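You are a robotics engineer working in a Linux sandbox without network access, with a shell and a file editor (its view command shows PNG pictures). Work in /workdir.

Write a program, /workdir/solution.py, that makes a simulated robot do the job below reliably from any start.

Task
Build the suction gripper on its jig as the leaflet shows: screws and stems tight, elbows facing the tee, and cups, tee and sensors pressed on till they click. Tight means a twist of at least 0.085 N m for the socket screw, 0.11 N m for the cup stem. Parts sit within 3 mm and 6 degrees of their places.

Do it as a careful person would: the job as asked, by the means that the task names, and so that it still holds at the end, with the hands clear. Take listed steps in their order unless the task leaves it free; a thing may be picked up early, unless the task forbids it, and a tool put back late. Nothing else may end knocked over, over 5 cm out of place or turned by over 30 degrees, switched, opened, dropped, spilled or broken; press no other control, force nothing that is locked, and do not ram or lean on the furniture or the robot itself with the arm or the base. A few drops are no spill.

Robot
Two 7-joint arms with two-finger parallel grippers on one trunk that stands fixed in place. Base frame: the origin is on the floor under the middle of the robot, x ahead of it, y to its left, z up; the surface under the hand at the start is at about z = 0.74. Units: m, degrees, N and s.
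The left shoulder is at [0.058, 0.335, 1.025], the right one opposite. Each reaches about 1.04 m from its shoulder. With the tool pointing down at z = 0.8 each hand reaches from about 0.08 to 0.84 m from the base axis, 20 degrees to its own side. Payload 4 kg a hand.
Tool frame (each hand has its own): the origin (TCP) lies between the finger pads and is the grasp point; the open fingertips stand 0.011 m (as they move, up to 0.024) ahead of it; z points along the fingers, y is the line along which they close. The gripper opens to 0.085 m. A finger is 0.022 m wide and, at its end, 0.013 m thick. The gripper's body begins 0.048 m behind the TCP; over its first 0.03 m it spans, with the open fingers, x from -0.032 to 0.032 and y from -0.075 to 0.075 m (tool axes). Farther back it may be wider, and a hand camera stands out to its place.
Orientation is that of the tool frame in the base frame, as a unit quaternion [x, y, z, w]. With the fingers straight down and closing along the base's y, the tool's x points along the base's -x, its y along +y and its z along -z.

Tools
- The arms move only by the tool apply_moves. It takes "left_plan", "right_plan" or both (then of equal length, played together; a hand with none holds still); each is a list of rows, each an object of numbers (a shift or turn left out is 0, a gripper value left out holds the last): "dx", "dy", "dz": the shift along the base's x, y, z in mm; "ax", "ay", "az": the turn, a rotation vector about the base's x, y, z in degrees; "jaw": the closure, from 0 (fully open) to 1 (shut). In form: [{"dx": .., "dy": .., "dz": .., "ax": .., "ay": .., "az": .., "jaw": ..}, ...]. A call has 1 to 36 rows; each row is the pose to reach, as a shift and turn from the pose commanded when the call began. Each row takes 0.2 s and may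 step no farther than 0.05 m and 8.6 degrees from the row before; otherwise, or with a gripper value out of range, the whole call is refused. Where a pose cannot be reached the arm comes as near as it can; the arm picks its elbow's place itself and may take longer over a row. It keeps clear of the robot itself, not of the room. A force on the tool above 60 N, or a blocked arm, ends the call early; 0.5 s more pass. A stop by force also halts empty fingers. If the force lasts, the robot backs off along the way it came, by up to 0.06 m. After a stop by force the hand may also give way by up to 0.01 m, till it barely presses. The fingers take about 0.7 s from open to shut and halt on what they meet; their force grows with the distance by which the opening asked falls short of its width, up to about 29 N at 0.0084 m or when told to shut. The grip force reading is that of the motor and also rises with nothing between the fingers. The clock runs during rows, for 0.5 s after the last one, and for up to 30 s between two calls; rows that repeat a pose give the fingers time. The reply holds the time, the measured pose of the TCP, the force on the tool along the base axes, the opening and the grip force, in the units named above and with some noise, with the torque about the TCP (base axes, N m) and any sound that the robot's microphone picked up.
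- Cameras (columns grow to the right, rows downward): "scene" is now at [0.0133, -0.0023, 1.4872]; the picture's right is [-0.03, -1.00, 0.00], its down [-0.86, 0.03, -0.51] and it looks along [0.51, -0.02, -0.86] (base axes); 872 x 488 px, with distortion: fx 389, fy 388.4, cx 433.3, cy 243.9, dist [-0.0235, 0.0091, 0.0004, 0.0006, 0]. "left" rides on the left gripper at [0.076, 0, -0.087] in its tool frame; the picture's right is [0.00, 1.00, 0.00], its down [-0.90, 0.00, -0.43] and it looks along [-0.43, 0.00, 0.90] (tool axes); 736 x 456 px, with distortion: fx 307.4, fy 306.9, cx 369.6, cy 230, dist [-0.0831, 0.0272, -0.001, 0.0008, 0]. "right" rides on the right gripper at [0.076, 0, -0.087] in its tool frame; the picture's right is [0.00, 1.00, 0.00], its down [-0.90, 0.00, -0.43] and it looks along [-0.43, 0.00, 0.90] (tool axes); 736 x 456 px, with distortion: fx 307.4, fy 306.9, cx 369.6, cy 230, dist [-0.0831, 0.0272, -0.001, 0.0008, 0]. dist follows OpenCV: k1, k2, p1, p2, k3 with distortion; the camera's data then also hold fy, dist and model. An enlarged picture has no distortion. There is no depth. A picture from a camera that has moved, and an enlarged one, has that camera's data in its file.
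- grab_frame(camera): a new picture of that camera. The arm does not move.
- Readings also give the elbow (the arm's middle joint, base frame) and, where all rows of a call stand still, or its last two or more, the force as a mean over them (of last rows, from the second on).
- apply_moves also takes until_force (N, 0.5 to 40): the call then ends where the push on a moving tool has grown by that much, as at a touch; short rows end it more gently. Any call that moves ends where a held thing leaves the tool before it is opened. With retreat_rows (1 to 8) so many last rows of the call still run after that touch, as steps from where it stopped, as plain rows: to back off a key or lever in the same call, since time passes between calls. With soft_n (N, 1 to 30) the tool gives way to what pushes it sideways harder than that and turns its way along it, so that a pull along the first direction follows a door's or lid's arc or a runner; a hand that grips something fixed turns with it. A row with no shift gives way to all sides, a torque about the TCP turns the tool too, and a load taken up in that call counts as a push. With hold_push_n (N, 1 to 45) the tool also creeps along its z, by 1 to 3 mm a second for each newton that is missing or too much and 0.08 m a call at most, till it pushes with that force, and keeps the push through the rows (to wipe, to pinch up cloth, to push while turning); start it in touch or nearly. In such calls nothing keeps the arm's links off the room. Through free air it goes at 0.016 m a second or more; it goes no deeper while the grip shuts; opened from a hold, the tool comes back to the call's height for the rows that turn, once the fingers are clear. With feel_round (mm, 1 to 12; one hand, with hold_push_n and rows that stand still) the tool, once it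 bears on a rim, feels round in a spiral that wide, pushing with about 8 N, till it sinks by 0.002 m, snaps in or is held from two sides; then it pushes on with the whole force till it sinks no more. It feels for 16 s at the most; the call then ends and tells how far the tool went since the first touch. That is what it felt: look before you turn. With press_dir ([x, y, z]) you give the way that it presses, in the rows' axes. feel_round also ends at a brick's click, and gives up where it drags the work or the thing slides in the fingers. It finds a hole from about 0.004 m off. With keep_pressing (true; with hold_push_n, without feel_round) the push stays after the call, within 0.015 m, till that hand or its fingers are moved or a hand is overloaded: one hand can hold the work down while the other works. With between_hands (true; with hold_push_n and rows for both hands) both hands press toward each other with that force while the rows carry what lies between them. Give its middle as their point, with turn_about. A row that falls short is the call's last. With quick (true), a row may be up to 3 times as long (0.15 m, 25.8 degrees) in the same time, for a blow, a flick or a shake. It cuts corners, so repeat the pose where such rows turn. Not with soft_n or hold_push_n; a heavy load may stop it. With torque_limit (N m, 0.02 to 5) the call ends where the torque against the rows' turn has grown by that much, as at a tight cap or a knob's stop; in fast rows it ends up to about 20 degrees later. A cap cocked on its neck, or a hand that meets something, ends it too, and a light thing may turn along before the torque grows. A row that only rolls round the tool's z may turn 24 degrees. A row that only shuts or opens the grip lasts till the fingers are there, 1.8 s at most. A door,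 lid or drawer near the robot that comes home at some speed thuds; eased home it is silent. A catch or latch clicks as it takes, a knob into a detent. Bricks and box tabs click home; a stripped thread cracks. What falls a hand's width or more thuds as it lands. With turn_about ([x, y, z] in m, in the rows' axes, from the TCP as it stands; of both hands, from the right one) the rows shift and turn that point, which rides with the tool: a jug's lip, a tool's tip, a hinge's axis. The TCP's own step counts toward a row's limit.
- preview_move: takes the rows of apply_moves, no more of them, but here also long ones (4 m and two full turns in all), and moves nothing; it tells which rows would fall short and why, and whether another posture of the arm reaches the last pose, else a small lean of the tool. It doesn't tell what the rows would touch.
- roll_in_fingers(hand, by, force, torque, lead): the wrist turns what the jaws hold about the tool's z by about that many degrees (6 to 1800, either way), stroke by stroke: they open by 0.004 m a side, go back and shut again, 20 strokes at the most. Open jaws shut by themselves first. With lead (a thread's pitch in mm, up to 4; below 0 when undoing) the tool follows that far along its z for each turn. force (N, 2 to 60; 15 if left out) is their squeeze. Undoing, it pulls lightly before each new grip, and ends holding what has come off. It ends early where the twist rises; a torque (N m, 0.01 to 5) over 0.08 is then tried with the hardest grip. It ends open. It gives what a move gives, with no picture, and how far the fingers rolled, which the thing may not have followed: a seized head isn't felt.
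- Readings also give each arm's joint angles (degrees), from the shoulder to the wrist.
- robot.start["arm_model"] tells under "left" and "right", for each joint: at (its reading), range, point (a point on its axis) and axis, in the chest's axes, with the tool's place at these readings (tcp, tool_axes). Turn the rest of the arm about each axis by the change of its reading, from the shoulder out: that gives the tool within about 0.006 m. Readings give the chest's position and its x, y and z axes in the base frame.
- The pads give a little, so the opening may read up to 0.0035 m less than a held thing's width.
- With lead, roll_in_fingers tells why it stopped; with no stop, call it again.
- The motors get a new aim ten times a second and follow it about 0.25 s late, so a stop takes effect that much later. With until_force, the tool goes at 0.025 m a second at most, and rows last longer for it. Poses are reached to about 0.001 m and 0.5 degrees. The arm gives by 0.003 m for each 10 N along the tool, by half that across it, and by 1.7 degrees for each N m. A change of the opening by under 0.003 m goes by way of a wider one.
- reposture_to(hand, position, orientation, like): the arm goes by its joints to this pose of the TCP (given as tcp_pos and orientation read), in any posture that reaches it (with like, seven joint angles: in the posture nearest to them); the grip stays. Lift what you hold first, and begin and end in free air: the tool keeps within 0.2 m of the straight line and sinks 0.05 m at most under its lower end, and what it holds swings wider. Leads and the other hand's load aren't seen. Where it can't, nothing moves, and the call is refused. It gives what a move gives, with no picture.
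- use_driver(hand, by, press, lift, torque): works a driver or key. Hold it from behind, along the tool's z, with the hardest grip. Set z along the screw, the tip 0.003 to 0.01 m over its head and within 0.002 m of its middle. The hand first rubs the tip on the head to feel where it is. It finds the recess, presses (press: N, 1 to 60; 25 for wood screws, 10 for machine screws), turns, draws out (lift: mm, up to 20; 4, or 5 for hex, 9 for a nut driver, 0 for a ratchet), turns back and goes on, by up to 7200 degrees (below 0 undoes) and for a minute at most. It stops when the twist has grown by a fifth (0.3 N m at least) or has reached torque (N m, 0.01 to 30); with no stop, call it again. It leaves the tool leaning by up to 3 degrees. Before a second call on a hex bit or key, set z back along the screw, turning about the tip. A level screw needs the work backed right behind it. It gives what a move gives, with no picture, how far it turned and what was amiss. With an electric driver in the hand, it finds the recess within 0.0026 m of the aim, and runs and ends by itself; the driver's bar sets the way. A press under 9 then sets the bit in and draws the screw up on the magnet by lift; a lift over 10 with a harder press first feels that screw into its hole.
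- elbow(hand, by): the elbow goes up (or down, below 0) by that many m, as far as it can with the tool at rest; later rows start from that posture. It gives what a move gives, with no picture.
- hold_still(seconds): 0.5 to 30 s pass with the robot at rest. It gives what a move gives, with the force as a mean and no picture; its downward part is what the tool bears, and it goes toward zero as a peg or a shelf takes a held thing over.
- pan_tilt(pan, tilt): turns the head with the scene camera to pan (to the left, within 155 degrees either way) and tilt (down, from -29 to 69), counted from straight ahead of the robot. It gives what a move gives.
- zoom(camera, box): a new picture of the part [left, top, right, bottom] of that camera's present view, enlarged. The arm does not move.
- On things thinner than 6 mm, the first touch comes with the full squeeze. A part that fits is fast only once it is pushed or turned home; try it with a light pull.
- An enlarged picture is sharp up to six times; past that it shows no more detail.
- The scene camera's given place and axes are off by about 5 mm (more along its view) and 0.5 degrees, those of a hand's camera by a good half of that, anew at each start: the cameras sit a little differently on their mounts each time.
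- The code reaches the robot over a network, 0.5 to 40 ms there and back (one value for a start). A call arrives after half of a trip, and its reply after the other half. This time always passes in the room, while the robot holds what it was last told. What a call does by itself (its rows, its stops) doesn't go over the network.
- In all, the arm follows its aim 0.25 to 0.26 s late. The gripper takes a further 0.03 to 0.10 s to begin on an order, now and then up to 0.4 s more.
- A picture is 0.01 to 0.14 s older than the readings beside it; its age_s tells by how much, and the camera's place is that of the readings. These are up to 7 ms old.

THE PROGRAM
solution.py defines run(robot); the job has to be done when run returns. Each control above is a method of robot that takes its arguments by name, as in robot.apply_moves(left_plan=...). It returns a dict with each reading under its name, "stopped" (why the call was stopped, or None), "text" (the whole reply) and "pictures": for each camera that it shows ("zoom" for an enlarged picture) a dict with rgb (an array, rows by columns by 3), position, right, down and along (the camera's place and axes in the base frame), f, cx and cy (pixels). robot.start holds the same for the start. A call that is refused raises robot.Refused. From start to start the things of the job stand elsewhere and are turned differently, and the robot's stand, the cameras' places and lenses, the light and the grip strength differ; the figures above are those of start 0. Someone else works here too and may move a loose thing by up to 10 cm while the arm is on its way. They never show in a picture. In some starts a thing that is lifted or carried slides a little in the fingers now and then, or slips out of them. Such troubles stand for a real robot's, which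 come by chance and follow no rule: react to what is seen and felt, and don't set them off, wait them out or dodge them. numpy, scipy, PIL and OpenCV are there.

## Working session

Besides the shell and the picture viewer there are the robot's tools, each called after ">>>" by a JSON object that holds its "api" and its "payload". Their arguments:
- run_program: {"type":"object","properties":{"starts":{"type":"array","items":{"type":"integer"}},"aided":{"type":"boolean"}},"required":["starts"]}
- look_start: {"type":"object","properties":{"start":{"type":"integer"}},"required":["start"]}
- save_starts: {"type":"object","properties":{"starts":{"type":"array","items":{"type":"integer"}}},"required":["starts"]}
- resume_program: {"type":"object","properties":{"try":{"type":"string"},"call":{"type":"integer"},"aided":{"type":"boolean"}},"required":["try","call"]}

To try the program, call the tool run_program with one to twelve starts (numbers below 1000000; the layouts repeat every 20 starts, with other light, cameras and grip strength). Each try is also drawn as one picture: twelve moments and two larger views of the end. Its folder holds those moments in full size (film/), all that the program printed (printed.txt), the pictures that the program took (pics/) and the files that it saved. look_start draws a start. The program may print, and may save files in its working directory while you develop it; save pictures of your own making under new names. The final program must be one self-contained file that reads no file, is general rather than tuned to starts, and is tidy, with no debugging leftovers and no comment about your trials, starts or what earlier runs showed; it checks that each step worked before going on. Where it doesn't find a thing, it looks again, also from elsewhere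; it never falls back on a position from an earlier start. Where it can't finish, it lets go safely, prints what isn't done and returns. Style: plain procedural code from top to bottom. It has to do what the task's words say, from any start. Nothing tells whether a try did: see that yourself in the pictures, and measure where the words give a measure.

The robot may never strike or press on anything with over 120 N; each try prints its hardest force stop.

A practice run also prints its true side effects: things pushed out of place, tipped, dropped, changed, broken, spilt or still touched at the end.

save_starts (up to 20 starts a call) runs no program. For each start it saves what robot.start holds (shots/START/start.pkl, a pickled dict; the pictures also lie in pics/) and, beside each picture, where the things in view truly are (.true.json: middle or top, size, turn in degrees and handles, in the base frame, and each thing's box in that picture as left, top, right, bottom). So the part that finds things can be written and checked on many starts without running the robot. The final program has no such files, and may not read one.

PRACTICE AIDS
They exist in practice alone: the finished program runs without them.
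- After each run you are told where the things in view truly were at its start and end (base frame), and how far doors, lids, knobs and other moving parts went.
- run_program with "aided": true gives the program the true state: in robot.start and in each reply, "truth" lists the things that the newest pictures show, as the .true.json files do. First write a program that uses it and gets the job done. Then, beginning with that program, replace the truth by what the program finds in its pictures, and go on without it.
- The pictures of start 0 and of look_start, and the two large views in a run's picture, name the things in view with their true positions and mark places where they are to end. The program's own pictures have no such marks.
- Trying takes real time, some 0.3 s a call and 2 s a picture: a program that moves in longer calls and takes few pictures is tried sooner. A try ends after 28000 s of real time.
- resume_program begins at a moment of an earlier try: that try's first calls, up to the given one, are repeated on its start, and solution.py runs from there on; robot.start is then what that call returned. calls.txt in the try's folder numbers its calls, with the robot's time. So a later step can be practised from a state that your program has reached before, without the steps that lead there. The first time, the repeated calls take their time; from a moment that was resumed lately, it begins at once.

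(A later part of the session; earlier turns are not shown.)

```bash
cd /workdir; cat src/d_arms.py; cat dev/ed.py dev/mk.sh
```

```text
# ---------------------------------------------------------------- the arms

HANDS = ("left", "right")
SIDE = dict(left=1, right=-1)
OTHER = dict(left="right", right="left")
WIDE = 85.0
TRAVEL = 965.0
AIMS = {}


def act(control, **arguments):
    reply = getattr(STATE["robot"], control)(**arguments)
    if "left_tcp_pos" in reply:
        STATE["reading"] = reply
    for line in reply["text"].splitlines():
        if "heard" in line and ("snap" in line or "click" in line):
            STATE["clicked"] = True
    return reply


def reading(hand, name):
    return np.array(STATE["reading"][f"{hand}_{name}"], float)


def measured(hand):
    result = pose(*reading(hand, "tcp_pos") * 1000)
    result[:3, :3] = Rotation.from_quat(reading(hand, "orientation")).as_matrix()
    return result


def note_aim(hand, aim=None, doubt=None):
    """Keeps track of the pose last commanded, which lies nearer to the truth than a reading does.

    After a stop it is only known from the readings; doubt is its variance in square mm.
    """
    now = measured(hand)
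    if aim is None or norm(now[:3, 3] - aim[:3, 3]) > 5 or norm(turn_between(now, aim)) > 2:
        AIMS[hand] = now, 0.4
    else:
        doubt = AIMS[hand][1] if doubt is None else doubt
        gain = doubt / (doubt + 0.6)
        AIMS[hand] = nudged(aim, gain * (now[:3, 3] - aim[:3, 3])), doubt * (1 - gain)


def tool(hand):
    """The best estimate of the tool's pose."""
    aim, doubt = AIMS[hand]
    now = measured(hand)
    return nudged(now, (aim[:3, 3] - now[:3, 3]) * 0.4 / (doubt + 0.6))


def opening(hand):
    return float(reading(hand, "opening")) * 1000


def downward(x, y, z, yaw):
    return pose(x, y, z, yaw, 180)


def tool_yaw(frame):
    return heading(frame[:3, 1]) - 90


def tip(width):
    """How far the fingertips stand ahead of the tool's origin at this opening."""
    return np.sqrt(57.15 ** 2 - (width / 2 - 5.9) ** 2) - 32.77


def rectangle(x, inner, outer, z):
    return np.array([[-x, inner, z], [x, inner, z], [x, outer, z], [-x, outer, z]], float)


@functools.lru_cache
def gripper(width):
    """The hand as a shape in its tool frame."""
    inner, end = width / 2, tip(width)
    finger = joined(box(-11, 11, inner, inner + 14, end - 8, end),
                    prism(rectangle(11, inner, inner + 36, end - 32), rectangle(11, inner, inner + 14, end - 8)),
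                    prism(rectangle(20, inner, 79, -35), rectangle(20, inner, inner + 36, max(end - 31, -34))),
                    box(-20, 20, inner, 79, -48, -35))
    return joined(finger, placed(finger, pose(yaw=180)), box(-38, 38, -76, 76, -140, -48),
                  box(-55, -38, -40, 40, -140, -55), box(38, 100, -22, 22, -140, -82),
                  box(-55, 55, -55, 55, -250, -140), box(-75, 75, -75, 75, -380, -250))


def fingers(width):
    """The two fingers alone, which is all of the hand that can hide things from its camera."""
    return dict(NOTHING, planes=gripper(round(width, 1))["planes"][:8])


def jaw(width):
    return float(np.clip((85.3 - width) / 85.7, 0, 1))


def posture(hand, goal, margin=8):
    """Joint angles for the pose, with a margin for the last joint, or None.

    The elbow is up, the arm off the trunk, and the wrist bent downward, as the elbow swings round where it straightens.
    """
    model = STATE["robot"].start["arm_model"][hand]
    joints = np.array(model["point"]) * 1000
    upper, fore = norm(joints[3] - joints[1]), norm(joints[5] - joints[3])
    shoulder = joints[1] + np.array(STATE["robot"].start["chest position"]) * 1000
    wrist = goal[:3, 3] - goal[:3, 2] * norm(np.array(model["tcp"]) * 1000 - joints[5])
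    span, trunk = wrist - shoulder, 120 + 0.4 * max(-SIDE[hand] * wrist[1] - 100, 0)
    if wrist[0] < trunk or not abs(upper - fore) + 1 < norm(span) < upper + fore - 12:
        return None
    bend = 180 - np.degrees(np.arccos((upper ** 2 + fore ** 2 - span @ span) / (2 * upper * fore)))
    raised = np.degrees(np.arcsin(fore * np.sin(np.radians(bend)) / norm(span)))
    limits = np.array(model["range"], float) + np.outer((4, 4, 4, 1, 4, 4, margin), (1, -1))
    limits[4], limits[5, 0] = (-100, 100), 12
    for swivel in (20, 35, 5, 50, -10):
        arm = Rotation.from_euler("ZYZ", [heading(span), angle_between(span, (0, 0, 1)), -SIDE[hand] * swivel],
                                  degrees=True) * Rotation.from_euler("y", -raised, degrees=True)
        rest = (arm * Rotation.from_euler("y", bend, degrees=True)).inv() * Rotation.from_matrix(goal[:3, :3])
        angles = np.r_[arm.as_euler("ZYZ", degrees=True), bend, rest.as_euler("ZYZ", degrees=True) + (0, 0, 180)]
        angles = wrapped(angles * (-SIDE[hand], 1, SIDE[hand], 1, SIDE[hand], 1, SIDE[hand]))
        if (angles > limits[:, 0]).all() and (angles < limits[:, 1]).all():
            return angles
    return None


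def row(shift=(0, 0, 0), turn=(0, 0, 0), width=None):
    result = dict(zip(("dx", "dy", "dz", "ax", "ay", "az"), map(float, (*shift, *turn))))
    return result if width is None else dict(result, jaw=jaw(width))


def play(hand, rows, **options):
    reply = act("apply_moves", **{f"{hand}_plan": rows}, **options)
    last = [rows[-1][key] for key in ("dx", "dy", "dz", "ax", "ay", "az")]
    if reply["stopped"] or {"hold_push_n", "turn_about"} & set(options):
        note_aim(hand)
    elif any(last):
        note_aim(hand, nudged(AIMS[hand][0], last[:3], last[3:]))
    return reply


def route(start, goal, step=40.0, spin=0.0):
    """The poses on the straight way to the goal. A wide spin tells which way round the tool is to roll."""
    spin = spin - turn_between(start @ pose(yaw=-spin), goal) @ goal[:3, 2] if abs(spin) > 90 else 0.0
    rest = turn_between(start @ pose(yaw=-spin), goal)
    shift = goal[:3, 3] - start[:3, 3]
    count = int(max(norm(shift) / step, (abs(spin) + norm(rest)) / 8.2)) + 1
    return [nudged(start @ pose(yaw=-spin * part), shift * part, rest * part)
            for part in np.arange(1, count + 1) / count]


def follow(hand, poses, width=None, **options):
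    """Moves the tool through the poses till it is stopped or falls short, and gives the last reply."""
    poses = list(poses)
    while True:
        start, rows = AIMS[hand][0], []
        while poses and len(rows) < 36 and norm(turn_between(start, poses[0])) < 170:
            frame = poses.pop(0)
            rows.append(row(frame[:3, 3] - start[:3, 3], turn_between(start, frame), width))
        reply = play(hand, rows, **options)
        if reply["stopped"] or not poses or not arrived(hand, frame, 5, 2):
            return reply


def glide(hand, *stations, width=None, step=40.0, **options):
    """Moves the tool straight from station to station."""
    poses = []
    for start, goal in zip((AIMS[hand][0], *stations), stations):
        poses += route(start, goal, step) + [goal] * ("until_force" not in options)
    return follow(hand, poses, width, **options)


def arrived(hand, goal, shift=3.0, turn=2.0):
    return norm(tool(hand)[:3, 3] - goal[:3, 3]) < shift and norm(turn_between(tool(hand), goal)) < turn


def swing(hand, goal):
    """Rises and goes through free air by the joints, which also brings the elbow back to its place."""
    angles = posture(hand, goal)
    rise(hand)
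    if tool(hand)[2, 3] < TRAVEL - 40:
        return False
    try:
        act("reposture_to", hand=hand, position=(goal[:3, 3] / 1000).tolist(),
            orientation=Rotation.from_matrix(goal[:3, :3]).as_quat().tolist(),
            **({} if angles is None else dict(like=angles.tolist())))
        note_aim(hand, goal, 0.0)
    except STATE["robot"].Refused:
        glide(hand, goal)
    return arrived(hand, goal, 30, 15)


def aloft(hand, frame):
    """The pose at the height for travel, drawn in toward the robot as far as the arm's reach demands."""
    frame = at_height(frame, max(TRAVEL, frame[2, 3]))
    inward = unit(np.array([60, 335 * SIDE[hand], frame[2, 3]]) - frame[:3, 3])
    nearer = (nudged(frame, inward * step) for step in range(0, 91, 15))
    return next((near for near in nearer if posture(hand, near, 0) is not None), frame)


def rise(hand):
    """Lifts the tool to the height for travel; if the arm is in its own way, then farther out and upright."""
    start = tool(hand)
    for goal in (start, downward(start[0, 3] + 40, *start[1:3, 3], tool_yaw(start))):
        if tool(hand)[2, 3] < TRAVEL - 10:
            glide(hand, aloft(hand, goal))


def park(hand):
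    goal = downward(370, 450 * SIDE[hand], 980, 30 * SIDE[hand])
    if not arrived(hand, goal, 10, 10):
        swing(hand, goal)


def travel(hand, goal, width):
    """Brings the empty hand to a pose from above, with the other hand out of the way."""
    park(OTHER[hand])
    if swing(hand, aloft(hand, goal)):
        glide(hand, goal, width=width)
    return arrived(hand, goal)


def set_opening(hand, width):
    """Opens or shuts the fingers; 0 gives the hardest grip."""
    play(hand, [row(width=width if width else -1)])
    return opening(hand)


# ---------------------------------------------------------------- the cameras

NOMINAL_MOUNT = pose(76, 0, -87, pitch=-25.52) @ pose(yaw=90)
MOUNTS = dict(left=NOMINAL_MOUNT, right=NOMINAL_MOUNT, scene=np.eye(4))
FINGER_MARKS = ((11, 1.52, -25, 11, 1.52, 4), (11, 6.55, -25, 11, 6.55, 4), (11, 1.5, -26.5, 11, 7, -26.5),
                (-11, 0, -20, -11, 0, 2), (-6, 0, 11, 6, 0, 11))


def camera_pose(data):
    result = np.eye(4)
    result[:3] = np.c_[data["right"], data["down"], data["along"], np.array(data["position"]) * 1000]
    return result


def photo(camera, point=None, span=None):
    """A picture without distortion; with a point, enlarged till it shows about span mm from top to bottom there."""
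    lens = STATE["robot"].start["pictures"][camera]
    size = np.array(lens["rgb"].shape[1::-1], float)
    aim, half = size / 2, size / 2
    if point is not None:
        local = carried(inv(tool(camera) @ MOUNTS[camera] if camera in HANDS else camera_pose(lens)), point)
        aside = local[:2] / local[2]
        half = size / 2 * np.clip(span / local[2] * lens["f"] / size[1], 1 / 6, 1)
        aim = aside * (1 + lens.get("dist", [0])[0] * min(aside @ aside, 1)) * lens["f"] + (lens["cx"], lens["cy"])
        aim = np.clip(aim, half, size - half)
    data = act("zoom", camera=camera, box=[*(aim - half).tolist(), *(aim + half).tolist()])["pictures"]["zoom"]
    picture = dict(rgb=np.asarray(data["rgb"]), f=data["f"], centre=np.array([data["cx"], data["cy"]]), source=camera,
                   hands={hand: measured(hand) for hand in HANDS})
    if camera not in HANDS:
        return dict(picture, camera=MOUNTS[camera] @ camera_pose(data))
    holder = camera_pose(data) @ inv(NOMINAL_MOUNT)
    holder = nudged(holder, (tool(camera)[:3, 3] - holder[:3, 3]) * 0.7, turn_between(holder, tool(camera)) / 2)
    return dict(picture, tool=holder, camera=holder @ MOUNTS[camera], opening=opening(camera))


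def hiding(picture, point, without=(), radius=120):
    """What may stand in the way in this picture of the place."""
    near = others(point, radius, without)
    hand = picture["source"]
    return joined(near, placed(fingers(picture["opening"]), picture["tool"])) if hand in HANDS else near


def calibrate(hand):
    """Finds where the hand's camera really sits, from the edges of the open fingers in its pictures."""
    inner = opening(hand) / 2
    marks = both(lambda s: lines((1, 0, -1), 1.0, *(((x0, s * (inner + y0), z0), (x1, s * (inner + y1), z1))
                 for x0, y0, z0, x1, y1, z1 in FINGER_MARKS)))
    lens = pose(*NOMINAL_MOUNT[:3, 3])
    marks = placed(marks, inv(lens))
    pictures = [dict(photo(hand, carried(tool(hand), (4, side * (inner + 3), -8)), 42), camera=NOMINAL_MOUNT)
                for side in (-1, 1)]
    shifts = np.vstack([grid(11, 0.8) + (0, 0, z) for z in np.arange(-14, 14.1, 0.8)])
    scores = sum(searched(picture, marks, [lens], shifts, 0.8) for picture in pictures)
    seen, share = fitted(pictures, marks, nudged(lens, shifts[scores.argmax()]), (4, 4, 4, 0.3, 0.3, 0.3),
                         reach=1.0, prior=lens)
    MOUNTS[hand] = lens @ inv(seen) @ NOMINAL_MOUNT
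    return share
import os; os.chdir('/workdir')
def _f(f): return [ 'src/'+x for x in os.listdir('src') if x.startswith(f+'_')][0] if len(f)==1 else f
def sub(f,a,b):
    f=_f(f); s=open(f).read(); assert s.count(a)>=1,(f,a); open(f,'w').write(s.replace(a,b))
def between(f,a,b,new):
    f=_f(f); s=open(f).read(); i=s.index(a); j=s.index(b,i) if b else len(s); open(f,'w').write(s[:i]+new+s[j:])
#!/bin/sh
cd /workdir; cat $(ls src/[a-z]_*.py) dev/hooks.py ${1:-dev/main.py} > solution.py; python3 -m py_compile solution.py
```

```bash
cd /workdir; cat src/e_survey.py
```

```text
# ---------------------------------------------------------------- finding the things

# How well a part has to fit its pictures, from 0 to 2.
POSSIBLE, LIKELY, SURE = 0.58, 0.8, 1.2


def overview():
    """Enlarged pictures of the whole work area from the head, with both arms out of the way."""
    for hand in HANDS:
        park(hand)
    return [photo("scene", point, 290) for point in STATE["views"]]


def work_area(step):
    ticks = np.meshgrid(np.arange(-175, 350, step), np.arange(-440, 480, step), [0.0])
    return np.array(ticks).reshape(3, -1).T + THINGS["jig"][:3, 3]


def size_of(kind):
    return norm(np.ptp(SHAPES[kind]["corners"], axis=0))


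def search_step(kind):
    return dict(bar=6.0, block=4.0).get(kind, 2.5)


def centred(kind, frame):
    """The part's shape about its middle, and the pose of that middle."""
    centre = pose(*middle(SHAPES[kind]))
    return placed(SHAPES[kind], inv(centre)), frame @ centre


def fitted_part(pictures, kind, frame, slack, screen, reach=2.0):
    shape, guess = centred(kind, frame)
    seen, share = fitted(pictures, shape, guess, slack, screen, reach)
    return seen @ inv(guess) @ frame, share


def fittest(*found):
    """The best of some pairs of a fit and a pose."""
    return max(found, key=lambda pair: pair[0])


def pixels_from(marks):
    return cv2.distanceTransform((~marks).astype(np.uint8), cv2.DIST_L2, 3)


def known_marks(picture):
    """The pixels that known things take up: the edges of the big flat ones, and all of the others and of the hands."""
    eye, marks = picture["camera"][:3, 3], np.zeros(picture["rgb"].shape[:2], np.uint8)
    screen, wholes = joined(*BODIES.values()), []
    for name, body in BODIES.items():
        if name in ("jig", "tray", "rest", "block", "bar"):
            pixels = project(picture, outline(body, np.eye(4), eye, screen, 1500)[:, :3])
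            marks[tuple(pixels[within(picture, pixels, 0)].astype(int).T[::-1])] = 1
        else:
            wholes.append(body["centre"] + 1.06 * (body["corners"] - body["centre"]))
    for hand, frame in picture["hands"].items():
        pieces = carried(frame, gripper(WIDE)["corners"]).reshape(-1, 8, 3)
        wholes += list(pieces[:8] if hand == picture["source"] else pieces)
    for corners in wholes:
        cv2.fillConvexPoly(marks, cv2.convexHull(project(picture, corners).astype(np.int32)), 1)
    return marks > 0


def unexplained(picture, point, keep=0.0):
    """The picture with only that share of its edge field kept at the things that are known, and a map of the rest."""
    free = pixels_from(known_marks(picture)) > 2.5 * pixels_per_mm(picture, point)
    return dict(picture, field=edge_field(picture) * np.maximum(free, keep, dtype=np.float32)[..., None], free=free)


def colours_of(kind):
    return set(SHAPES[kind]["skin"][:, 6]) - {PLAIN}


def novelty(picture, kind, point):
    """For each pixel, how much there is round it of the part's colours and of edges that do not all run one way."""
    blur = functools.partial(cv2.GaussianBlur, ksize=(0, 0), sigmaX=pixels_per_mm(picture, point) * size_of(kind) / 4)
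    field = picture["field"] * np.clip((norm(picture["field"], axis=2, keepdims=True) - 0.45) / 0.3, 0, 1)
    result = blur(norm(field, axis=2)) - norm(blur(field), axis=2) + 0.2 * (kind == "bar")
    for colour in colours_of(kind):
        share = blur(colour_map(picture, colour) * picture["free"])
        result *= 3 * share if kind == "bar" else 0.3 + np.minimum(10 * share, 1)
    return result


def spots(kind, pictures, points, least, before=None):
    """The places near these points where the pictures show something unknown like that part, the likeliest first."""
    places, centre = free_places(kind, points) + (0, 0, 6), points.mean(0)
    planes, scores = joined(*BODIES.values())["planes"], np.zeros(len(places))
    for i, picture in enumerate(pictures):
        merit = novelty(unexplained(picture, centre), kind, centre)
        merit -= novelty(before[i], kind, centre) if before else 0
        scores = np.maximum(scores, ndimage.map_coordinates(merit, project(picture, places).T[::-1], order=1))
    found = []
    while scores.max() > least and len(found) < 6:
        best = places[scores.argmax()]
        shown = in_sight(best[None] + (0, 0, 4), pictures[0]["camera"][:3, 3], planes)[0]
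        scores[norm(places - best, axis=1) < (15 + size_of(kind) / 2 if shown else 6)] = 0
        found += [best] * int(shown)
    return found


def find_fixture(name, picture, centre, yaws, radius, step):
    guesses = [pose(*centre[:2], TABLE, yaw) for yaw in yaws]
    frame, _ = best_match(picture, SHAPES[name], guesses, grid(radius, step), step)
    frame, share = fitted([picture], SHAPES[name], frame, (2 * step, 2 * step, 0, 0, 0, 4), reach=step)
    put(name, frame)
    return share > 0.3


def measure_fixture(name, hand):
    """Looks at the jig or the tray from close by."""
    frame = THINGS[name]
    travel(hand, downward(*frame[:2, 3] + (15, 0), TRAVEL - 30, 0), WIDE)
    picture = photo(hand, frame[:3, 3], 300)
    screen = hiding(picture, frame[:3, 3], [name])
    guesses = [nudged(frame, turn=(0, 0, angle)) for angle in (-2, 0, 2)]
    frame, _ = best_match(picture, SHAPES[name], guesses, grid(30, 2), 2, screen)
    frame, share = fitted([picture], SHAPES[name], frame, (3, 3, 0, 0, 0, 2), screen)
    put(name, frame)
    return share > 0.4


def find_loose_part(name, pictures):
    """Looks for a part that stands upright on the mat, or for the bar on its rest, and notes the likeliest one."""
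    kind, found = kind_of(name), [(0.14, None)]
    shape, step = SHAPES[kind], search_step(kind)
    guesses = ways_to_rest(kind, (0, 0), np.degrees(2.6 * step / size_of(kind)))
    places = free_places(kind, work_area(step))
    places = places[places[:, 2] == TABLE + 16 * (kind == "bar")]
    outward = [abs(project(picture, places) / picture["rgb"].shape[1::-1] - 0.5).max(1) for picture in pictures]
    for i, picture in enumerate(pictures):
        shifts = places[(np.argmin(outward, axis=0) == i) & (outward[i] < 0.5)]
        centre, screen = shifts.mean(0), hiding(picture, shifts.mean(0), radius=400)
        for colour in sorted(colours_of(kind))[:1]:
            apart = pixels_from(colour_map(picture, colour) > 0.3) / pixels_per_mm(picture, centre)
            shifts = shifts[ndimage.map_coordinates(apart, project(picture, shifts + (0, 0, 5)).T[::-1], order=0) < 12]
        if len(shifts):
            scores = searched(unexplained(picture, centre), shape, guesses, shifts, step)
            for frame, score in peaks(scores, guesses, shifts, 8 * step, 10):
                shown = in_sight(carried(frame, shape["corners"]), picture["camera"][:3, 3], screen["planes"])
                if score > 0.15 and shown.mean() > 0.4:
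                    frame, share = fitted_part([picture], kind, frame, (6, 6, 0, 0, 0, 8), screen, 1.5 * step)
                    found.append((score * share, frame))
    frame = fittest(*found)[1]
    if frame is not None:
        put(name, frame)
        if name == "bar":
            put("rest", at_height(frame, TABLE))


def survey():
    """Sets up the cameras and finds all things. Tells whether the jig and the tray were found."""
    for hand in HANDS:
        park(hand)
        set_opening(hand, WIDE)
        calibrate(hand)
    MOUNTS["scene"] = np.eye(4)
    wide, near = photo("scene"), photo("scene", (450, 0, TABLE), 620)
    if not find_fixture("jig", near, (450, 0), range(60, 121, 5), 260, 6):
        return False
    if not find_fixture("tray", near, THINGS["jig"][:2, 3] + (40, 230), range(-44, 45, 4), 150, 6):
        return False
    STATE["views"] = [THINGS["jig"][:3, 3] + (x, y, 0) for x in (-35, 170) for y in (-280, 0, 280)]
    pictures = overview()
    rough = THINGS["jig"][:3, 3] + THINGS["tray"][:3, 3]
    if not (measure_fixture("tray", "left") and measure_fixture("jig", "left")):
        return False

    centre = pose(*(THINGS["jig"][:3, 3] + THINGS["tray"][:3, 3]) / 2)
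    known = placed(joined(BODIES["jig"], BODIES["tray"]), inv(centre))
    seen, _ = fitted([near, *pictures], known, pose(*rough / 2), (10, 10, 8, 0.5, 0.5, 0.7), reach=6)
    MOUNTS["scene"] = centre @ inv(seen)
    for picture in (wide, *pictures):
        picture["camera"] = MOUNTS["scene"] @ picture["camera"]

    note_assembly(THINGS["jig"])
    find_fixture("leaflet", wide, THINGS["jig"][:2, 3] + (270, 0), range(-30, 31, 3), 220, 8)
    put("neighbour", pose(*THINGS["jig"][:3, 3]))
    for name, slot in TRAY_SLOTS.items():
        put(name, THINGS["tray"] @ pose(*slot))
    for name in LOOSE:
        find_loose_part(name, pictures)
    STATE["overview"] = [unexplained(picture, point) for picture, point in zip(pictures, STATE["views"])]
    return True


def fit_of(kind, score, share):
    """How well a part fits, from 0 to 2. A dowel is so small and plain that much else looks like it."""
    return score + min(share, 2 * score) - 0.2 * (kind == "dowel")


def matched(picture, kind, frame, radius, turns, screen):
    """Finds the part within that radius and those turns of a pose. Gives its pose, and how well it fits."""
    shape, guess = centred(kind, frame)
    guesses = [nudged(guess, turn=(0, 0, angle)) for angle in turns]
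    seen, score = best_match(picture, shape, guesses, grid(radius, 1), 1, screen)
    seen, share = fitted([picture], shape, seen, (2, 2, 0, 0, 0, 8), screen, 1.5)
    return seen @ inv(guess) @ frame, fit_of(kind, score, share)


def faced(picture, frame):
    """The bar's pose, turned over if need be: only its top has brass rings round the holes for the stems."""
    taken_for_top = (picture["camera"][:3, 3] - frame[:3, 3]) @ frame[:3, 2] > 0
    pixels = project(picture, carried(frame, [grid(15, 1) + (x, 0, 4) for x in (-55, 55)]))
    red, brass = (sampled(colour_map(picture, colour), pixels) for colour in (RED, BRASS))
    is_top = np.mean((brass > 0.7) & (red < 0.3), axis=1).max() > 0.05
    return frame @ pose(z=8, roll=180) if red.mean(1).max() > 0.6 and is_top != taken_for_top else frame


def look(hand, name):
    """Measures a part from close by, near where it was thought to be. Tells whether it is there, unless hidden."""
    kind, centre = kind_of(name), BODIES[name]["centre"]
    picture = photo(hand, centre, min(size_of(kind) + 50, 190))
    screen = hiding(picture, centre, [name])
    if in_sight(BODIES[name]["corners"], picture["camera"][:3, 3], screen["planes"]).mean() < 0.25:
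        return True
    span = 0 if kind in ROUND and lean(THINGS[name]) < 10 else 30 if kind == "stem" else 12
    turns = np.linspace(-span, span, 1 + 2 * int(span * size_of(kind) / 250))
    frame, fit = matched(picture, kind, THINGS[name], 14, turns, screen)
    if fit > POSSIBLE:
        put(name, faced(picture, frame) if name == "bar" else frame)
    return fit > POSSIBLE


def viewpoints(point):
    """Pairs of a hand and a pose from which its camera sees the place, from one side after another."""
    near = "left" if point[1] > THINGS["jig"][1, 3] - 60 else "right"
    for hand, yaw in itertools.product((near, OTHER[near]), (0, 90, 180, 45, 135, -90, -135)):
        goal = downward(*point[:2], TRAVEL - 25, yaw * SIDE[hand]) @ pose(x=55)
        eye = carried(goal, MOUNTS[hand][:3, 3])
        if (posture(hand, goal) is not None and clearance(gripper(WIDE), goal) > 10
                and in_sight(point + [(0, 0, 0), (0, 0, 10)], eye, others(point, 150)["planes"]).any()):
            yield hand, goal


def agreement(pictures, kind, frame, share, screen):
    """How well the pictures bear out the part at this pose."""
    corners = carried(frame, SHAPES[kind]["corners"])
    weights = [(in_sight(corners, picture["camera"][:3, 3], screen["planes"])
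                & within(picture, project(picture, corners))).mean() + 0.01 for picture in pictures]
    scores = [best_match(picture, SHAPES[kind], [frame], grid(1.5, 0.75), 1, screen)[1] for picture in pictures]
    return fit_of(kind, np.average(scores, weights=weights), share) * min(max(weights) / 0.6, 1)


def likely_poses(kind, pictures, shifts, attitudes, turn, each):
    """The rough poses that fit the pictures best, so many for each attitude at the most."""
    step, found = search_step(kind) * 0.8, []
    for attitude in attitudes:
        guesses = ways_to_rest(kind, attitude, min(np.degrees(turn * step / size_of(kind)), 20))
        scores = sum(searched(picture, SHAPES[kind], guesses, shifts, step) for picture in pictures)
        found += peaks(scores, guesses, shifts, 3 * step, each)
    return [frame for frame, _ in sorted(found, key=lambda pair: -pair[1])[:8]]


def settled(kind, frame, without):
    """The pose raised out of whatever the part seems to be sunk into, if a little will do."""
    raised = (nudged(frame, (0, 0, z)) for z in np.arange(0, 4.1, 0.5))
    return next((near for near in raised if clearance(SHAPES[kind], near, without) > -0.3), frame)


def rated(kind, pictures, guess, movable, free):
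    """Fits the part to the pictures from a guess, free or on its level. Gives how well it fits, and its pose."""
    step, screen = search_step(kind), others(guess[:3, 3], 150, movable)
    slack, reach = ((4, 4, 3, 10, 10, 10), 1.6 * step) if free else ((4, 4, 0, 0, 0, 8), 1.2 * step)
    frame, share = fitted_part(pictures, kind, guess, slack, screen, reach)
    without = ["rest", *movable] + ["tray"] * int(lean(frame) < 32)
    overlap = max(-2 - clearance(SHAPES[kind], frame, without), 0)
    return agreement(pictures, kind, frame, share, screen) - 0.1 * free - 0.06 * overlap, settled(kind, frame, without)


def recognised(kind, pictures, point, radius, movable):
    """How well the part fits near the point, and its pose: flat, or propped against something, or caught anyhow."""
    part, best = PARTS[kind], (0.0, None)
    shifts = free_places(kind, point + grid(radius, search_step(kind) * 0.8))
    pictures = [unexplained(picture, point, 0.35) for picture in pictures]
    for attitudes, turn, each, ways in (([(0, 0), *part.fallen], 2.6, 3, (False, True)), (part.propped, 4, 2, [True])):
        if len(shifts) and best[0] < SURE:
            guesses = likely_poses(kind, pictures, shifts, attitudes, turn, each)
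            best = fittest(best, *(rated(kind, pictures, guess, movable, free) for guess in guesses for free in ways))
    centre, last = pose(*middle(SHAPES[kind])), 0.35
    while last < best[0] < LIKELY + 0.2:
        last, frame = best[0] + 0.02, best[1] @ centre
        guesses = [nudged(frame, (0, 0, z), 15 * axis) @ inv(centre) for z in (-3, 3) for axis in around(6, 1, 0)]
        best = fittest(best, *(rated(kind, pictures, guess, movable, True) for guess in guesses))
    return best


def examine(name, point, again=True):
    """Looks at a place from two sides. Gives how well the part fits there, and its pose.

    A doubtful fit away from the middle of the pictures gets a look of its own.
    """
    kind, pictures = kind_of(name), []
    radius = 18 + size_of(kind) / 5
    for hand, goal in itertools.islice(viewpoints(point), 2):
        travel(hand, goal, WIDE)
        pictures.append(photo(hand, point, size_of(kind) + 2 * radius + 10))
    movable = [other for other in LOOSE if other not in BUILT and size_of(kind) > 75]
    fit, frame = recognised(kind, pictures, point, radius, movable) if pictures else (0.0, None)
    centre = point if frame is None else carried(frame, middle(SHAPES[kind]))
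    if again and 0.4 < fit < SURE and norm((centre - point)[:2]) > radius / 2:
        return fittest((fit, frame), examine(name, centre, False))
    return fit, frame


def spots_from_hand(kind, point, sides, least):
    for hand, goal in itertools.islice(viewpoints(np.array([*point[:2], TABLE + 150])), *sides):
        travel(hand, goal, WIDE)
        point = np.array([*point[:2], TABLE + 20])
        yield from spots(kind, [photo(hand, point, 300)], point + grid(150, 3), least)


def rounds_of_leads(kind, last):
    """Places at which a part that has gone may be, in rounds: near where it was last, from the head, and all over."""
    yield spots_from_hand(kind, last, [1], 0.05)
    pictures = overview()
    yield spots(kind, pictures, work_area(3), 0.02, STATE["overview"])
    yield spots_from_hand(kind, THINGS["jig"][:3, 3], [3], 0.04)
    yield spots(kind, pictures, work_area(3), 0.02)
    yield spots_from_hand(kind, last, [1, 4], 0.015)
    for point in sorted(work_area(200) + (90, 60, 0), key=lambda point: norm(point - last)):
        yield spots_from_hand(kind, point, [1], 0.04)


def search(name, failures):
    """Looks for a part that is not where it was, and notes its pose. Tells whether it was found.

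    Each failure to grip it at a place makes that place less likely. A loose part that was thought to be
    in the same place must have been pushed off, and is forgotten.
    """
    kind, visited, best = kind_of(name), [], (0.0, None)
    for count, leads in enumerate(rounds_of_leads(kind, LAST_SEEN.get(name, THINGS["jig"][:3, 3]))):
        for point in leads:
            if all(norm(point - other) > 12 for other in visited):
                visited.append(point)
                fit, frame = examine(name, point)
                doubt = 0.08 * sum(norm((place - point)[:2]) < 25 for place in failures)
                best = fittest(best, (fit - min(doubt, 0.3), frame))
            if best[0] > LIKELY:
                break
        if best[0] > (LIKELY if count < 2 else POSSIBLE):
            put(name, best[1])
            for other in [other for other in LOOSE if other in THINGS and other not in (name, *BUILT)]:
                if distance(SHAPES[kind], THINGS[name], BODIES[other]) < -2.5:
                    forget(other)
            return True
    return False
```

```bash
cd /workdir; cat src/f_grips.py src/b_parts.py
```

```text
# ---------------------------------------------------------------- choosing a grip

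# use: what is to be done with the part once it is lifted; spare: how much wider the fingers are on their way to it.
Grip = collections.namedtuple("Grip", "use hand pose width spare")
AMPLE = 4.5
TILTS = range(-60, 61, 15)
BETWEEN_TIPS = np.array(list(itertools.product((-9, 9), np.arange(-45, 45, 0.2), (-1.3, -0.1))))


def room(shape, frame, without=()):
    """How much room the shape has at this pose, leaving aside a surface just under it."""
    if clearance(shape, frame, without, 1.0) < 0.3:
        return 0.0
    return clearance(shape, nudged(frame, (0, 0, 4)), without, AMPLE)


def roomiest(options, measure):
    """From pairs of a cost and an option: the cheapest option with ample room, or else the roomiest, or None."""
    best, most = None, 0.5
    for _, option in sorted(options, key=lambda pair: pair[0]):
        space = measure(option)
        if space > most + 0.3:
            best, most = option, space
        if most > AMPLE - 0.4:
            break
    return best


def wrist_cost(hand, angles, threading):
    """Favours the middle of the wrist's range, or for starting a thread the end from which it has a long turn."""
    return 0.3 * abs(SIDE[hand] * angles[6] - (-120 if threading else 20))


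def placing(hand, name, held, width):
    """The best way for the part to sit in this hand at its seat, as its turn about its own axis; None without one."""
    kind, options = kind_of(name), []
    seat = seat_of(name, THREADS[kind].length if kind in THREADS else 0)
    for turn in range(0, 360, PARTS[kind].period):
        goal = seat @ pose(yaw=turn) @ inv(held)
        angles = posture(hand, goal, 20)
        if angles is not None:
            crosswise = 0 if kind in THREADS else 40 * abs(goal[:3, 1] @ seat[:3, 0])
            options.append((wrist_cost(hand, angles, kind in THREADS) + crosswise, turn))
    return roomiest(options, lambda turn: room(gripper(round(width) + 8), seat @ pose(yaw=turn) @ inv(held), [name]))


def hold_at(name, ends, slant=0.25):
    """For fingertips at this pose: the tool's pose and the part's width between the pads; None if they get no hold.

    The part may be wider at the rims of the pads than within them by slant at the most.
    """
    section = BETWEEN_TIPS[gaps(carried(ends, BETWEEN_TIPS), BODIES[name]["planes"]) < 0]
    x, y, z = np.vstack([carried(inv(ends), BODIES[name]["edges"][:, :3]), section]).T
    touched, firm = y[(abs(x) < 11) & (z < 0)], y[(abs(x) < 9.5) & (z < -1.2)]
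    if len(firm) and np.ptp(touched) - np.ptp(firm) < slant and 5 < np.ptp(touched) < 68:
        return ends @ pose(0, (touched.max() + touched.min()) / 2, -tip(np.ptp(touched))), np.ptp(touched)
    return None


def holds_from_top(name):
    """The holds with which the part can be built in, each with its cost. A lean of the tool extends the arm's reach."""
    part = PARTS[kind_of(name)]
    for closing in range(0, 360, part.closings):
        for aside, tilt in ((0, 0), (0, -6), (0, 6)) + ((-5, 0), (5, 0)) * (kind_of(name) not in THREADS):
            ends = THINGS[name] @ pose(z=part.grip, yaw=closing, pitch=180 + tilt) @ pose(x=aside)
            yield 15 * abs(aside) + 40 * abs(tilt), hold_at(name, ends)


def reaches(name, point, directions, leans=(0,), asides=(0,), shortfalls=(0,)):
    """Poses of the fingertips round a point of the part, as deep as its support allows or less, each with its cost."""
    floor = BODIES[name]["corners"][:, 2].min() + 0.5
    for across in directions:
        ahead = unit(across * across[2] - (0, 0, 1))
        level = np.vstack([np.c_[np.cross(across, ahead), across, ahead, point], (0, 0, 0, 1)])
        for tilt, aside, short in itertools.product(leans, asides, shortfalls):
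            ends = level @ pose(pitch=tilt) @ pose(x=aside)
            bite = min((ends[2, 3] - 11 * abs(ends[2, 0]) - 18 * abs(ends[2, 1]) - floor) / -ends[2, 2], 7.0) - short
            if bite > -1:
                yield 0.4 * abs(tilt) + 3 * min(abs(aside), 12) + 100 * abs(across[2]) - 4 * bite, ends @ pose(z=bite)


def closing_directions(name):
    """The directions across or along the part that are nearly level, each also made quite level."""
    own = [*around(12 if kind_of(name) in ROUND else 4, 1, 0), (0, 0, 1), (0, 0, -1)] @ THINGS[name][:3, :3].T
    found = []
    for direction in (*unit(own[abs(own[:, 2]) < 0.8] * (1, 1, 0)), *own[abs(own[:, 2]) < 0.45]):
        if all(angle_between(direction, other) > 9 for other in found):
            found.append(direction)
    return found


def holds_for_hand_over(name):
    """Holds across the foot of a lying pin, or across an end of the bar, which leave room for the other hand."""
    frame = THINGS[name]
    points = [(-50, 0, 4), (50, 0, 4)] if name == "bar" else [(0, 0, PARTS[kind_of(name)].grip - 15)]
    across = frame[:3, 1] if name == "bar" else unit(np.cross(frame[:3, 2], (0, 0, 1)))
    return [(cost, hold_at(name, ends)) for point in carried(frame, points)
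            for cost, ends in reaches(name, point, (across, -across), shortfalls=(0, 1.5))]


LAYING = np.array([pose(pitch=180 + pitch) @ pose(roll=roll) for pitch in range(-50, 51, 5) for roll in (0, -25, 25)])


def laying(kind, held, width):
    """How to lean the tool to put a pin or the bar down flat, or another part upright; and a cost for what is amiss."""
    ups = LAYING[:, 2, :3].T
    leans = np.degrees(np.arccos(np.clip(held[:3, 2] @ ups, -1, 1)))
    wanting = abs(leans - 90) if kind in PINS else np.minimum(leans, 180 - leans) if kind == "bar" else leans
    fall = (carried(held, SHAPES[kind]["corners"]) @ ups).min(0) - (gripper(round(width))["corners"] @ ups).min(0)
    costs = 2 * np.maximum(wanting, 15) + 0.1 * wanting + 5 * np.maximum(fall, 0) + 10 * (1 + ups[2]) + 30 * abs(ups[1])
    return LAYING[costs.argmin()], costs.min()


def holds_to_set_down(name):
    """Square holds on the part however it lies, the cheaper the better it can be put down with them."""
    kind = kind_of(name)
    asides = (0, -45, 45, -85, 85) if kind == "bar" else (0, -4, 4, -8, 8)
    for cost, ends in reaches(name, BODIES[name]["centre"], closing_directions(name), TILTS, asides, (0, 2, 4)):
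        hold = hold_at(name, ends)
        if hold:
            endwise = 50 * abs(ends[:3, 1] @ THINGS[name][:3, 2])
            yield cost + endwise + laying(kind, inv(hold[0]) @ THINGS[name], hold[1])[1], hold


def rough_holds(name):
    """Holds from any side for a part in a corner, which will turn between the pads as they shut."""
    centre, axis = BODIES[name]["centre"], THINGS[name][:3, 2]
    for along in (0, -0.22, 0.22):
        point = centre + along * size_of(kind_of(name)) * axis
        for cost, ends in reaches(name, point, around(24, 1, 0), TILTS, (0, -8, 8)):
            if carried(inv(ends), point)[2] < -1.2:
                yield cost + 80 * abs(along) + 80 * abs(ends[:3, 1] @ axis), hold_at(name, ends, 4)


def room_for(name, grip):
    """How much room the hand has for this grip, on its way there and, if it builds the part in, at the seat."""
    hand_open, space = gripper(round(grip.width + grip.spare)), AMPLE
    way = [grip.pose @ pose(z=-back) for back in (0, 35, 70)]
    for frame in (*way, nudged(way[-1], (0, 0, 50))):
        space = min(space, room(hand_open, frame, [name]))
        if not space:
            return 0.0
    if grip.use == "build in" and placing(grip.hand, name, inv(grip.pose) @ THINGS[name], grip.width) is None:
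        return 0.0
    if posture(grip.hand, way[-1]) is None or posture(grip.hand, aloft(grip.hand, way[-1])) is None:
        return 0.0
    return min(space, room(gripper(round(grip.width)), grip.pose, [name]))


def failed_twice(frame, tried):
    alike = [norm((grip.pose - frame)[:3, 3]) < 25 and norm(turn_between(grip.pose, frame)) < 20 for grip in tried]
    return sum(alike) > 1


def choose_grip(name, tried):
    """The best grip on the part as it lies, or None. Grips like two of those tried before are left out."""
    kind, tilt = kind_of(name), lean(THINGS[name])
    uses = [("build in", holds_from_top)] if tilt < 40 else []
    if (kind in PINS and abs(tilt - 90) < 13) or (kind == "bar" and tilt > 155):
        uses.append(("hand over", holds_for_hand_over))
    for use, holds in (*uses, ("set down", holds_to_set_down), ("set down", rough_holds)):
        options = []
        for (cost, hold), hand in itertools.product(holds(name), HANDS):
            angles = posture(hand, hold[0], 15) if hold and not failed_twice(hold[0], tried) else None
            if angles is not None:
                cost += wrist_cost(hand, angles, use == "build in" and kind in THREADS)
                cost += 0.5 * max(SIDE[hand] * (THINGS["jig"][1, 3] - 40 - hold[0][1, 3]), 0)
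                options += [(cost + extra, Grip(use, hand, *hold, spare)) for spare, extra in ((14, 0), (7, 60))]
        grip = roomiest(options, lambda grip: room_for(name, grip))
        if grip:
            return grip
    return None


# ---------------------------------------------------------------- the parts and the bench

def both(make):
    return joined(make(-1), make(1))


def sideways(shape, z, yaw=0):
    return placed(shape, pose(z=z, yaw=yaw, pitch=90))


TRAY_SLOTS = {"dowel 1": (-82.5, -54, 5), "dowel 2": (-27.5, -54, 5), "screw 1": (-82.5, 0, 5),
              "screw 2": (-82.5, 54, 5), "stem 1": (-27.5, 0, 7), "stem 2": (-27.5, 54, 7), "sensor 1": (27.5, 0, 7),
              "sensor 2": (27.5, 54, 7), "tee": (82, -40, 7, 90), "key": (88, 56, 14)}
BAR_HOLES = [(0, 0, 4.28)] + [(s * x, s * y, radius) for s in (-1, 1) for x, y, radius in
                              ((18, 0, 3.5), (0, 14, 4.4), (55, 0, 4.28), (87, 0, 4.28))]

SHAPES = dict(
    block=joined(box(-26, 26, -22, 22, 0, 40), circle(0, 0, 0, 10.3, -1),
                 both(lambda s: joined(circle(18 * s, 0, 40, 3.3), circle(0, 14 * s, 40, 4.4)))),
    dowel=joined(turned((2.9, 0), (3.9, 1.4), (3.9, 22.6), (2.9, 24)),
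                 circle(0, 0, 0, 2.9, -1, 0.5), circle(0, 0, 24, 2.9, 1, 0.5)),
    bar=joined(box(-100, 100, -21.8, 21.8, 0, 8, RED, 0.8), both(lambda s: circle(55 * s, 0, 8, 7.8, 1, 1.5)),
               *(circle(x, y, 4 + 4 * side, radius, side, 1.5) for x, y, radius in BAR_HOLES for side in (1, -1))),
    screw=joined(turned((2.4, 0, DARK), (2.9, 0.8), (2.9, 14), (4.8, 14), (4.8, 19.7), (4.5, 20)),
                 circle(0, 0, 20, 3.1, 1, 0.8)),
    stem=joined(turned((2.8, 0), (4, 1.2), (4, 8)), prism(around(6, 9.75, 8), around(6, 9.75, 20)),
                turned((4.44, 20), (4.44, 48.5), (3.3, 50)), circle(0, 0, 50, 2.9, 1, 0.6)),
    elbow=joined(turned((8.4, 0, DARK), (8.85, 0.5), (8.85, 12.6), (8.5, 13)),
                 circle(0, 0, 13, 4.9), circle(0, 0, 0, 4.9, -1),
                 sideways(turned((5.8, 6, DARK), (5.8, 19.5), (5.95, 19.7, BLUE), (5.95, 22.5)), 6.5)),
    spacer=joined(turned((7.6, 0, BRASS), (7.92, 0.5), (7.92, 9.5), (7.6, 10)),
                  circle(0, 0, 10, 7.6), circle(0, 0, 0, 7.6, -1), circle(0, 0, 10, 5.1), circle(0, 0, 0, 5.1, -1)),
    cup=turned((8, 0, GREEN), (8, 7.6), (7, 8), (9.4, 10.6), (7, 13.5), (10.75, 17.8)),
    tee=joined(turned((2.5, 0), (3.8, 1.2), (3.8, 8), (7, 8, DARK), (7, 35.3), (6.4, 36)),
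               both(lambda s: sideways(turned((5.8, 4, DARK), (5.8, 11.9), (5.9, 12, BLUE), (5.9, 14),
                                              (3, 14, PLAIN), (3, 30.7)), 25.8, 90 + 90 * s))),
    sensor=turned((2.9, 0), (3.9, 1.2), (3.9, 7.4), (5.95, 7.4), (5.95, 40.8, ORANGE), (5.95, 52.4), (5.4, 53)),
    jig=joined(box(-94.8, 94.8, -59.8, 59.8, 0, 15.6), turned((16, 15.6), (16, 41.6)),
               box(-8.5, 8.5, -5.8, 5.8, 42, 61.5)),
    tray=joined(box(-105, 105, -80, 80, 0, 14), *(circle(x, y, 14, 4.3, 1, 2) for x, y, *_ in TRAY_SLOTS.values())),
    key=joined(turned((9, 0), (9, 34), (4, 34), (4, 86), step=2), box(-12, 12, -40, 40, 85, 105)),
    rest=joined(box(-80, 80, -25, 25, 0, 4), both(lambda s: box(70 * s - 4, 70 * s + 4, -25, 25, 4, 16))),
    leaflet=placed(joined(box(0, 4, -210, 210, 0, 300), box(-0.6, 0, -177, -63, 31, 56, RED),
                          box(-0.3, 0, -174, -66, 9, 78, DARK)), pose(z=4, pitch=30)),
    neighbour=joined(box(-140, 60, -700, -440, 0, 14), box(60, 260, -700, -460, 0, 75)))

# grip: height of the fingertips over the foot; closings: the step between the directions to grip it from;
# period: the turn that leaves it the same; entry, seat: height of its foot over the table where it first meets
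# its counterpart, and when home; inside: the depth at which it has found its way in;
# fallen, propped: how it may come to lie, flat or against something, as (tilt, turn about its own axis).
Part = collections.namedtuple("Part", "grip closings period entry seat inside fallen propped")


def tilts(angles, spins=(0,)):
    return list(itertools.product(angles, spins))


ASLANT = (15, 30, 45, 60, 75, 105, 120, 135, 150, 165)
PARTS = dict(
    block=Part(22, 90, 180, 62, 42, 18, [(90, 0), (90, 90), (180, 0)], tilts((20, 45, 70, 110, 135, 160), (0, 90))),
    dowel=Part(14.5, 15, 15, 82, 70, 9, [(90, 0)], tilts(ASLANT[:5])),
    bar=Part(1.3, 180, 180, 94, 82, 10, tilts((4.5, 9)), tilts((14, 21, 28, 35)) + tilts((15, 30, 50, 70, 90), [90])),
    screw=Part(14.5, 15, 15, 90, 76, 5, [(82, 0), (180, 0)], tilts(ASLANT)),
    stem=Part(28, 15, 15, 90, 82.5, 1.8, [(90, 30), (98, 30)], tilts(ASLANT, [30])),
    elbow=Part(1.5, 90, 360, 133, 102.5, 4, [(90, 90)], tilts((30, 60), (0, 90, 180)) + tilts([90], (45, 70, 135))),
    spacer=Part(1.5, 15, 15, 133, 115.5, 4, [(90, 0)], tilts((22, 45, 68))),
    cup=Part(3, 15, 15, 133, 125.5, 1.8, [(80, 0), (180, 0)], tilts((25, 50, 105, 130, 155))),
    tee=Part(21, 180, 180, 90, 82, 1.8, [(90, 90), (180, 0)], tilts((45, 70, 90, 110, 140), (50, 70, 90, 110, 130))),
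    sensor=Part(34, 15, 15, 90, 82, 1.8, [(90, 0), (180, 0)], tilts(ASLANT)))
ROUND = ("dowel", "screw", "spacer", "cup", "sensor")
PINS = ("dowel", "screw", "stem", "tee", "sensor")
CLICKING = ("cup", "tee", "sensor")
FASTENED = ("screw", "stem", *CLICKING)

# length: how far it screws in; strokes: the long turns that run it down; tight: the twist in N m that the job asks for.
Thread = collections.namedtuple("Thread", "length strokes tight")
THREADS = dict(screw=Thread(5.5, 6, 0.085), stem=Thread(3.7, 3, 0.11))

# The leaflet's steps: each part with its seat (x, y, turn) on the assembly.
STEPS = {"block": (0, 0, 0), "dowel 1": (0, -14, 0), "dowel 2": (0, 14, 0), "bar": (0, 0, 0),
         "screw 1": (-18, 0, 0), "screw 2": (18, 0, 0), "stem 1": (-55, 0, 0), "stem 2": (55, 0, 0),
         "elbow 1": (-55, 0, 0), "elbow 2": (55, 0, 180), "spacer 1": (-55, 0, 0), "spacer 2": (55, 0, 0),
         "cup 1": (-55, 0, 0), "cup 2": (55, 0, 0), "tee": (0, 0, 0), "sensor 1": (-87, 0, 0), "sensor 2": (87, 0, 0)}
LOOSE = ("bar", "block", "cup 1", "cup 2", "elbow 1", "elbow 2", "spacer 1", "spacer 2")
TABLE = 740.0

# The things that a fallen part may come to lie on, with the height of their tops.
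SURFACES = dict(jig=16, tray=14, rest=4, block=40, bar=8, elbow=13)

STATE = {}
THINGS = {}
BODIES = {}
LAST_SEEN = {}
BUILT = []
FLAWS = []


def kind_of(name):
    return name.split()[0]


def put(name, frame):
    """Notes where a thing is."""
    body = placed(SHAPES[kind_of(name)], frame)
    centre = carried(frame, middle(SHAPES[kind_of(name)]))
    THINGS[name], LAST_SEEN[name] = frame, centre
    BODIES[name] = dict(body, centre=centre, radius=norm(body["corners"] - centre, axis=1).max())


def forget(name):
    THINGS.pop(name, None)
    BODIES.pop(name, None)


def seat_of(name, height=0.0):
    """The part's pose when it is built in, or that far over it."""
    x, y, yaw = STEPS[name]
    return STATE["assembly"] @ pose(x, y, PARTS[kind_of(name)].seat + height, yaw)


def note_assembly(frame):
    """Notes where the spigot is and how the parts on it are turned."""
    STATE["assembly"] = pose(*frame[:2, 3], TABLE, heading(frame[:3, 0]))
    put("jig", pose(*frame[:2, 3], TABLE, heading(THINGS["jig"][:3, 0])))
    for name in BUILT:
        put(name, seat_of(name))


def others(point, radius, without=()):
    """The bodies of the things near a point, to hide what lies behind them."""
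    return dict(NOTHING, planes=np.concatenate([NOTHING["planes"]] + [
        body["planes"] for name, body in BODIES.items()
        if name not in without and norm(body["centre"] - point) < radius + body["radius"]]))


def distance(shape, frame, body):
    points = carried(frame, thinned(shape["edges"], 700)[:, :3])
    return min(gaps(points, body["planes"]).min(),
               gaps(carried(inv(frame), thinned(body["edges"], 500)[:, :3]), shape["planes"]).min())


def apart_from_things(shape, frame, without, enough):
    """How near the shape at this pose comes to a thing, up to enough."""
    bodies = [body for name, body in BODIES.items() if name not in without]
    for body, rough in zip(bodies, gaps(carried(inv(frame), [body["centre"] for body in bodies]), shape["planes"])):
        if rough - body["radius"] < enough:
            enough = min(enough, distance(shape, frame, body))
    return enough


def clearance(shape, frame, without=(), enough=12.0):
    """How near the shape at this pose comes to the table or to a thing on it, up to enough."""
    return apart_from_things(shape, frame, without, min(carried(frame, shape["corners"])[:, 2].min() - TABLE, enough))


def resting(kind, point, yaw=0, tilt=0, spin=0):
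    """The part's pose when it lies like that with its middle over a point of a level surface."""
    frame = pose(yaw=yaw, pitch=tilt) @ pose(yaw=spin)
    centre = carried(frame, middle(SHAPES[kind]))
    return nudged(frame, np.subtract(point, (*centre[:2], carried(frame, SHAPES[kind]["corners"])[:, 2].min())))


def ways_to_rest(kind, attitude, step):
    """The part's poses on a level surface in this attitude, turned every way, with its middle over the origin."""
    period = 360 if attitude[0] % 180 else 1 if kind in ROUND else 60 if kind == "stem" else PARTS[kind].period
    return [resting(kind, (0, 0, 0), yaw, *attitude) for yaw in np.arange(0, period, step)]


def free_places(kind, points):
    """The places over and under these points where such a part may have come to rest."""
    points = points * (1, 1, 0) + (0, 0, TABLE)
    planes = others(points.mean(0), np.ptp(points, axis=0).max() + 100)["planes"]
    places = [points[gaps(points + (0, 0, 5), planes) > 0.5]] + [points + (0, 0, 16)] * (kind == "bar")
    for name in THINGS:
        if kind_of(name) in SURFACES:
            flat = points + (0, 0, THINGS[name][2, 3] + SURFACES[kind_of(name)] - TABLE)
            borne = gaps(flat - (0, 0, 2), BODIES[name]["planes"]) < 2
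            places.append(flat[borne & (gaps(flat + (0, 0, 5), planes) > 0.5)])
    for name, slot in TRAY_SLOTS.items():
        place = carried(THINGS["tray"], [slot[:3]])
        if kind_of(name) == kind and name not in THINGS and norm((points - place)[:, :2], axis=1).min() < 5:
            places.append(place + grid(2, 1))
    return np.vstack(places)
```

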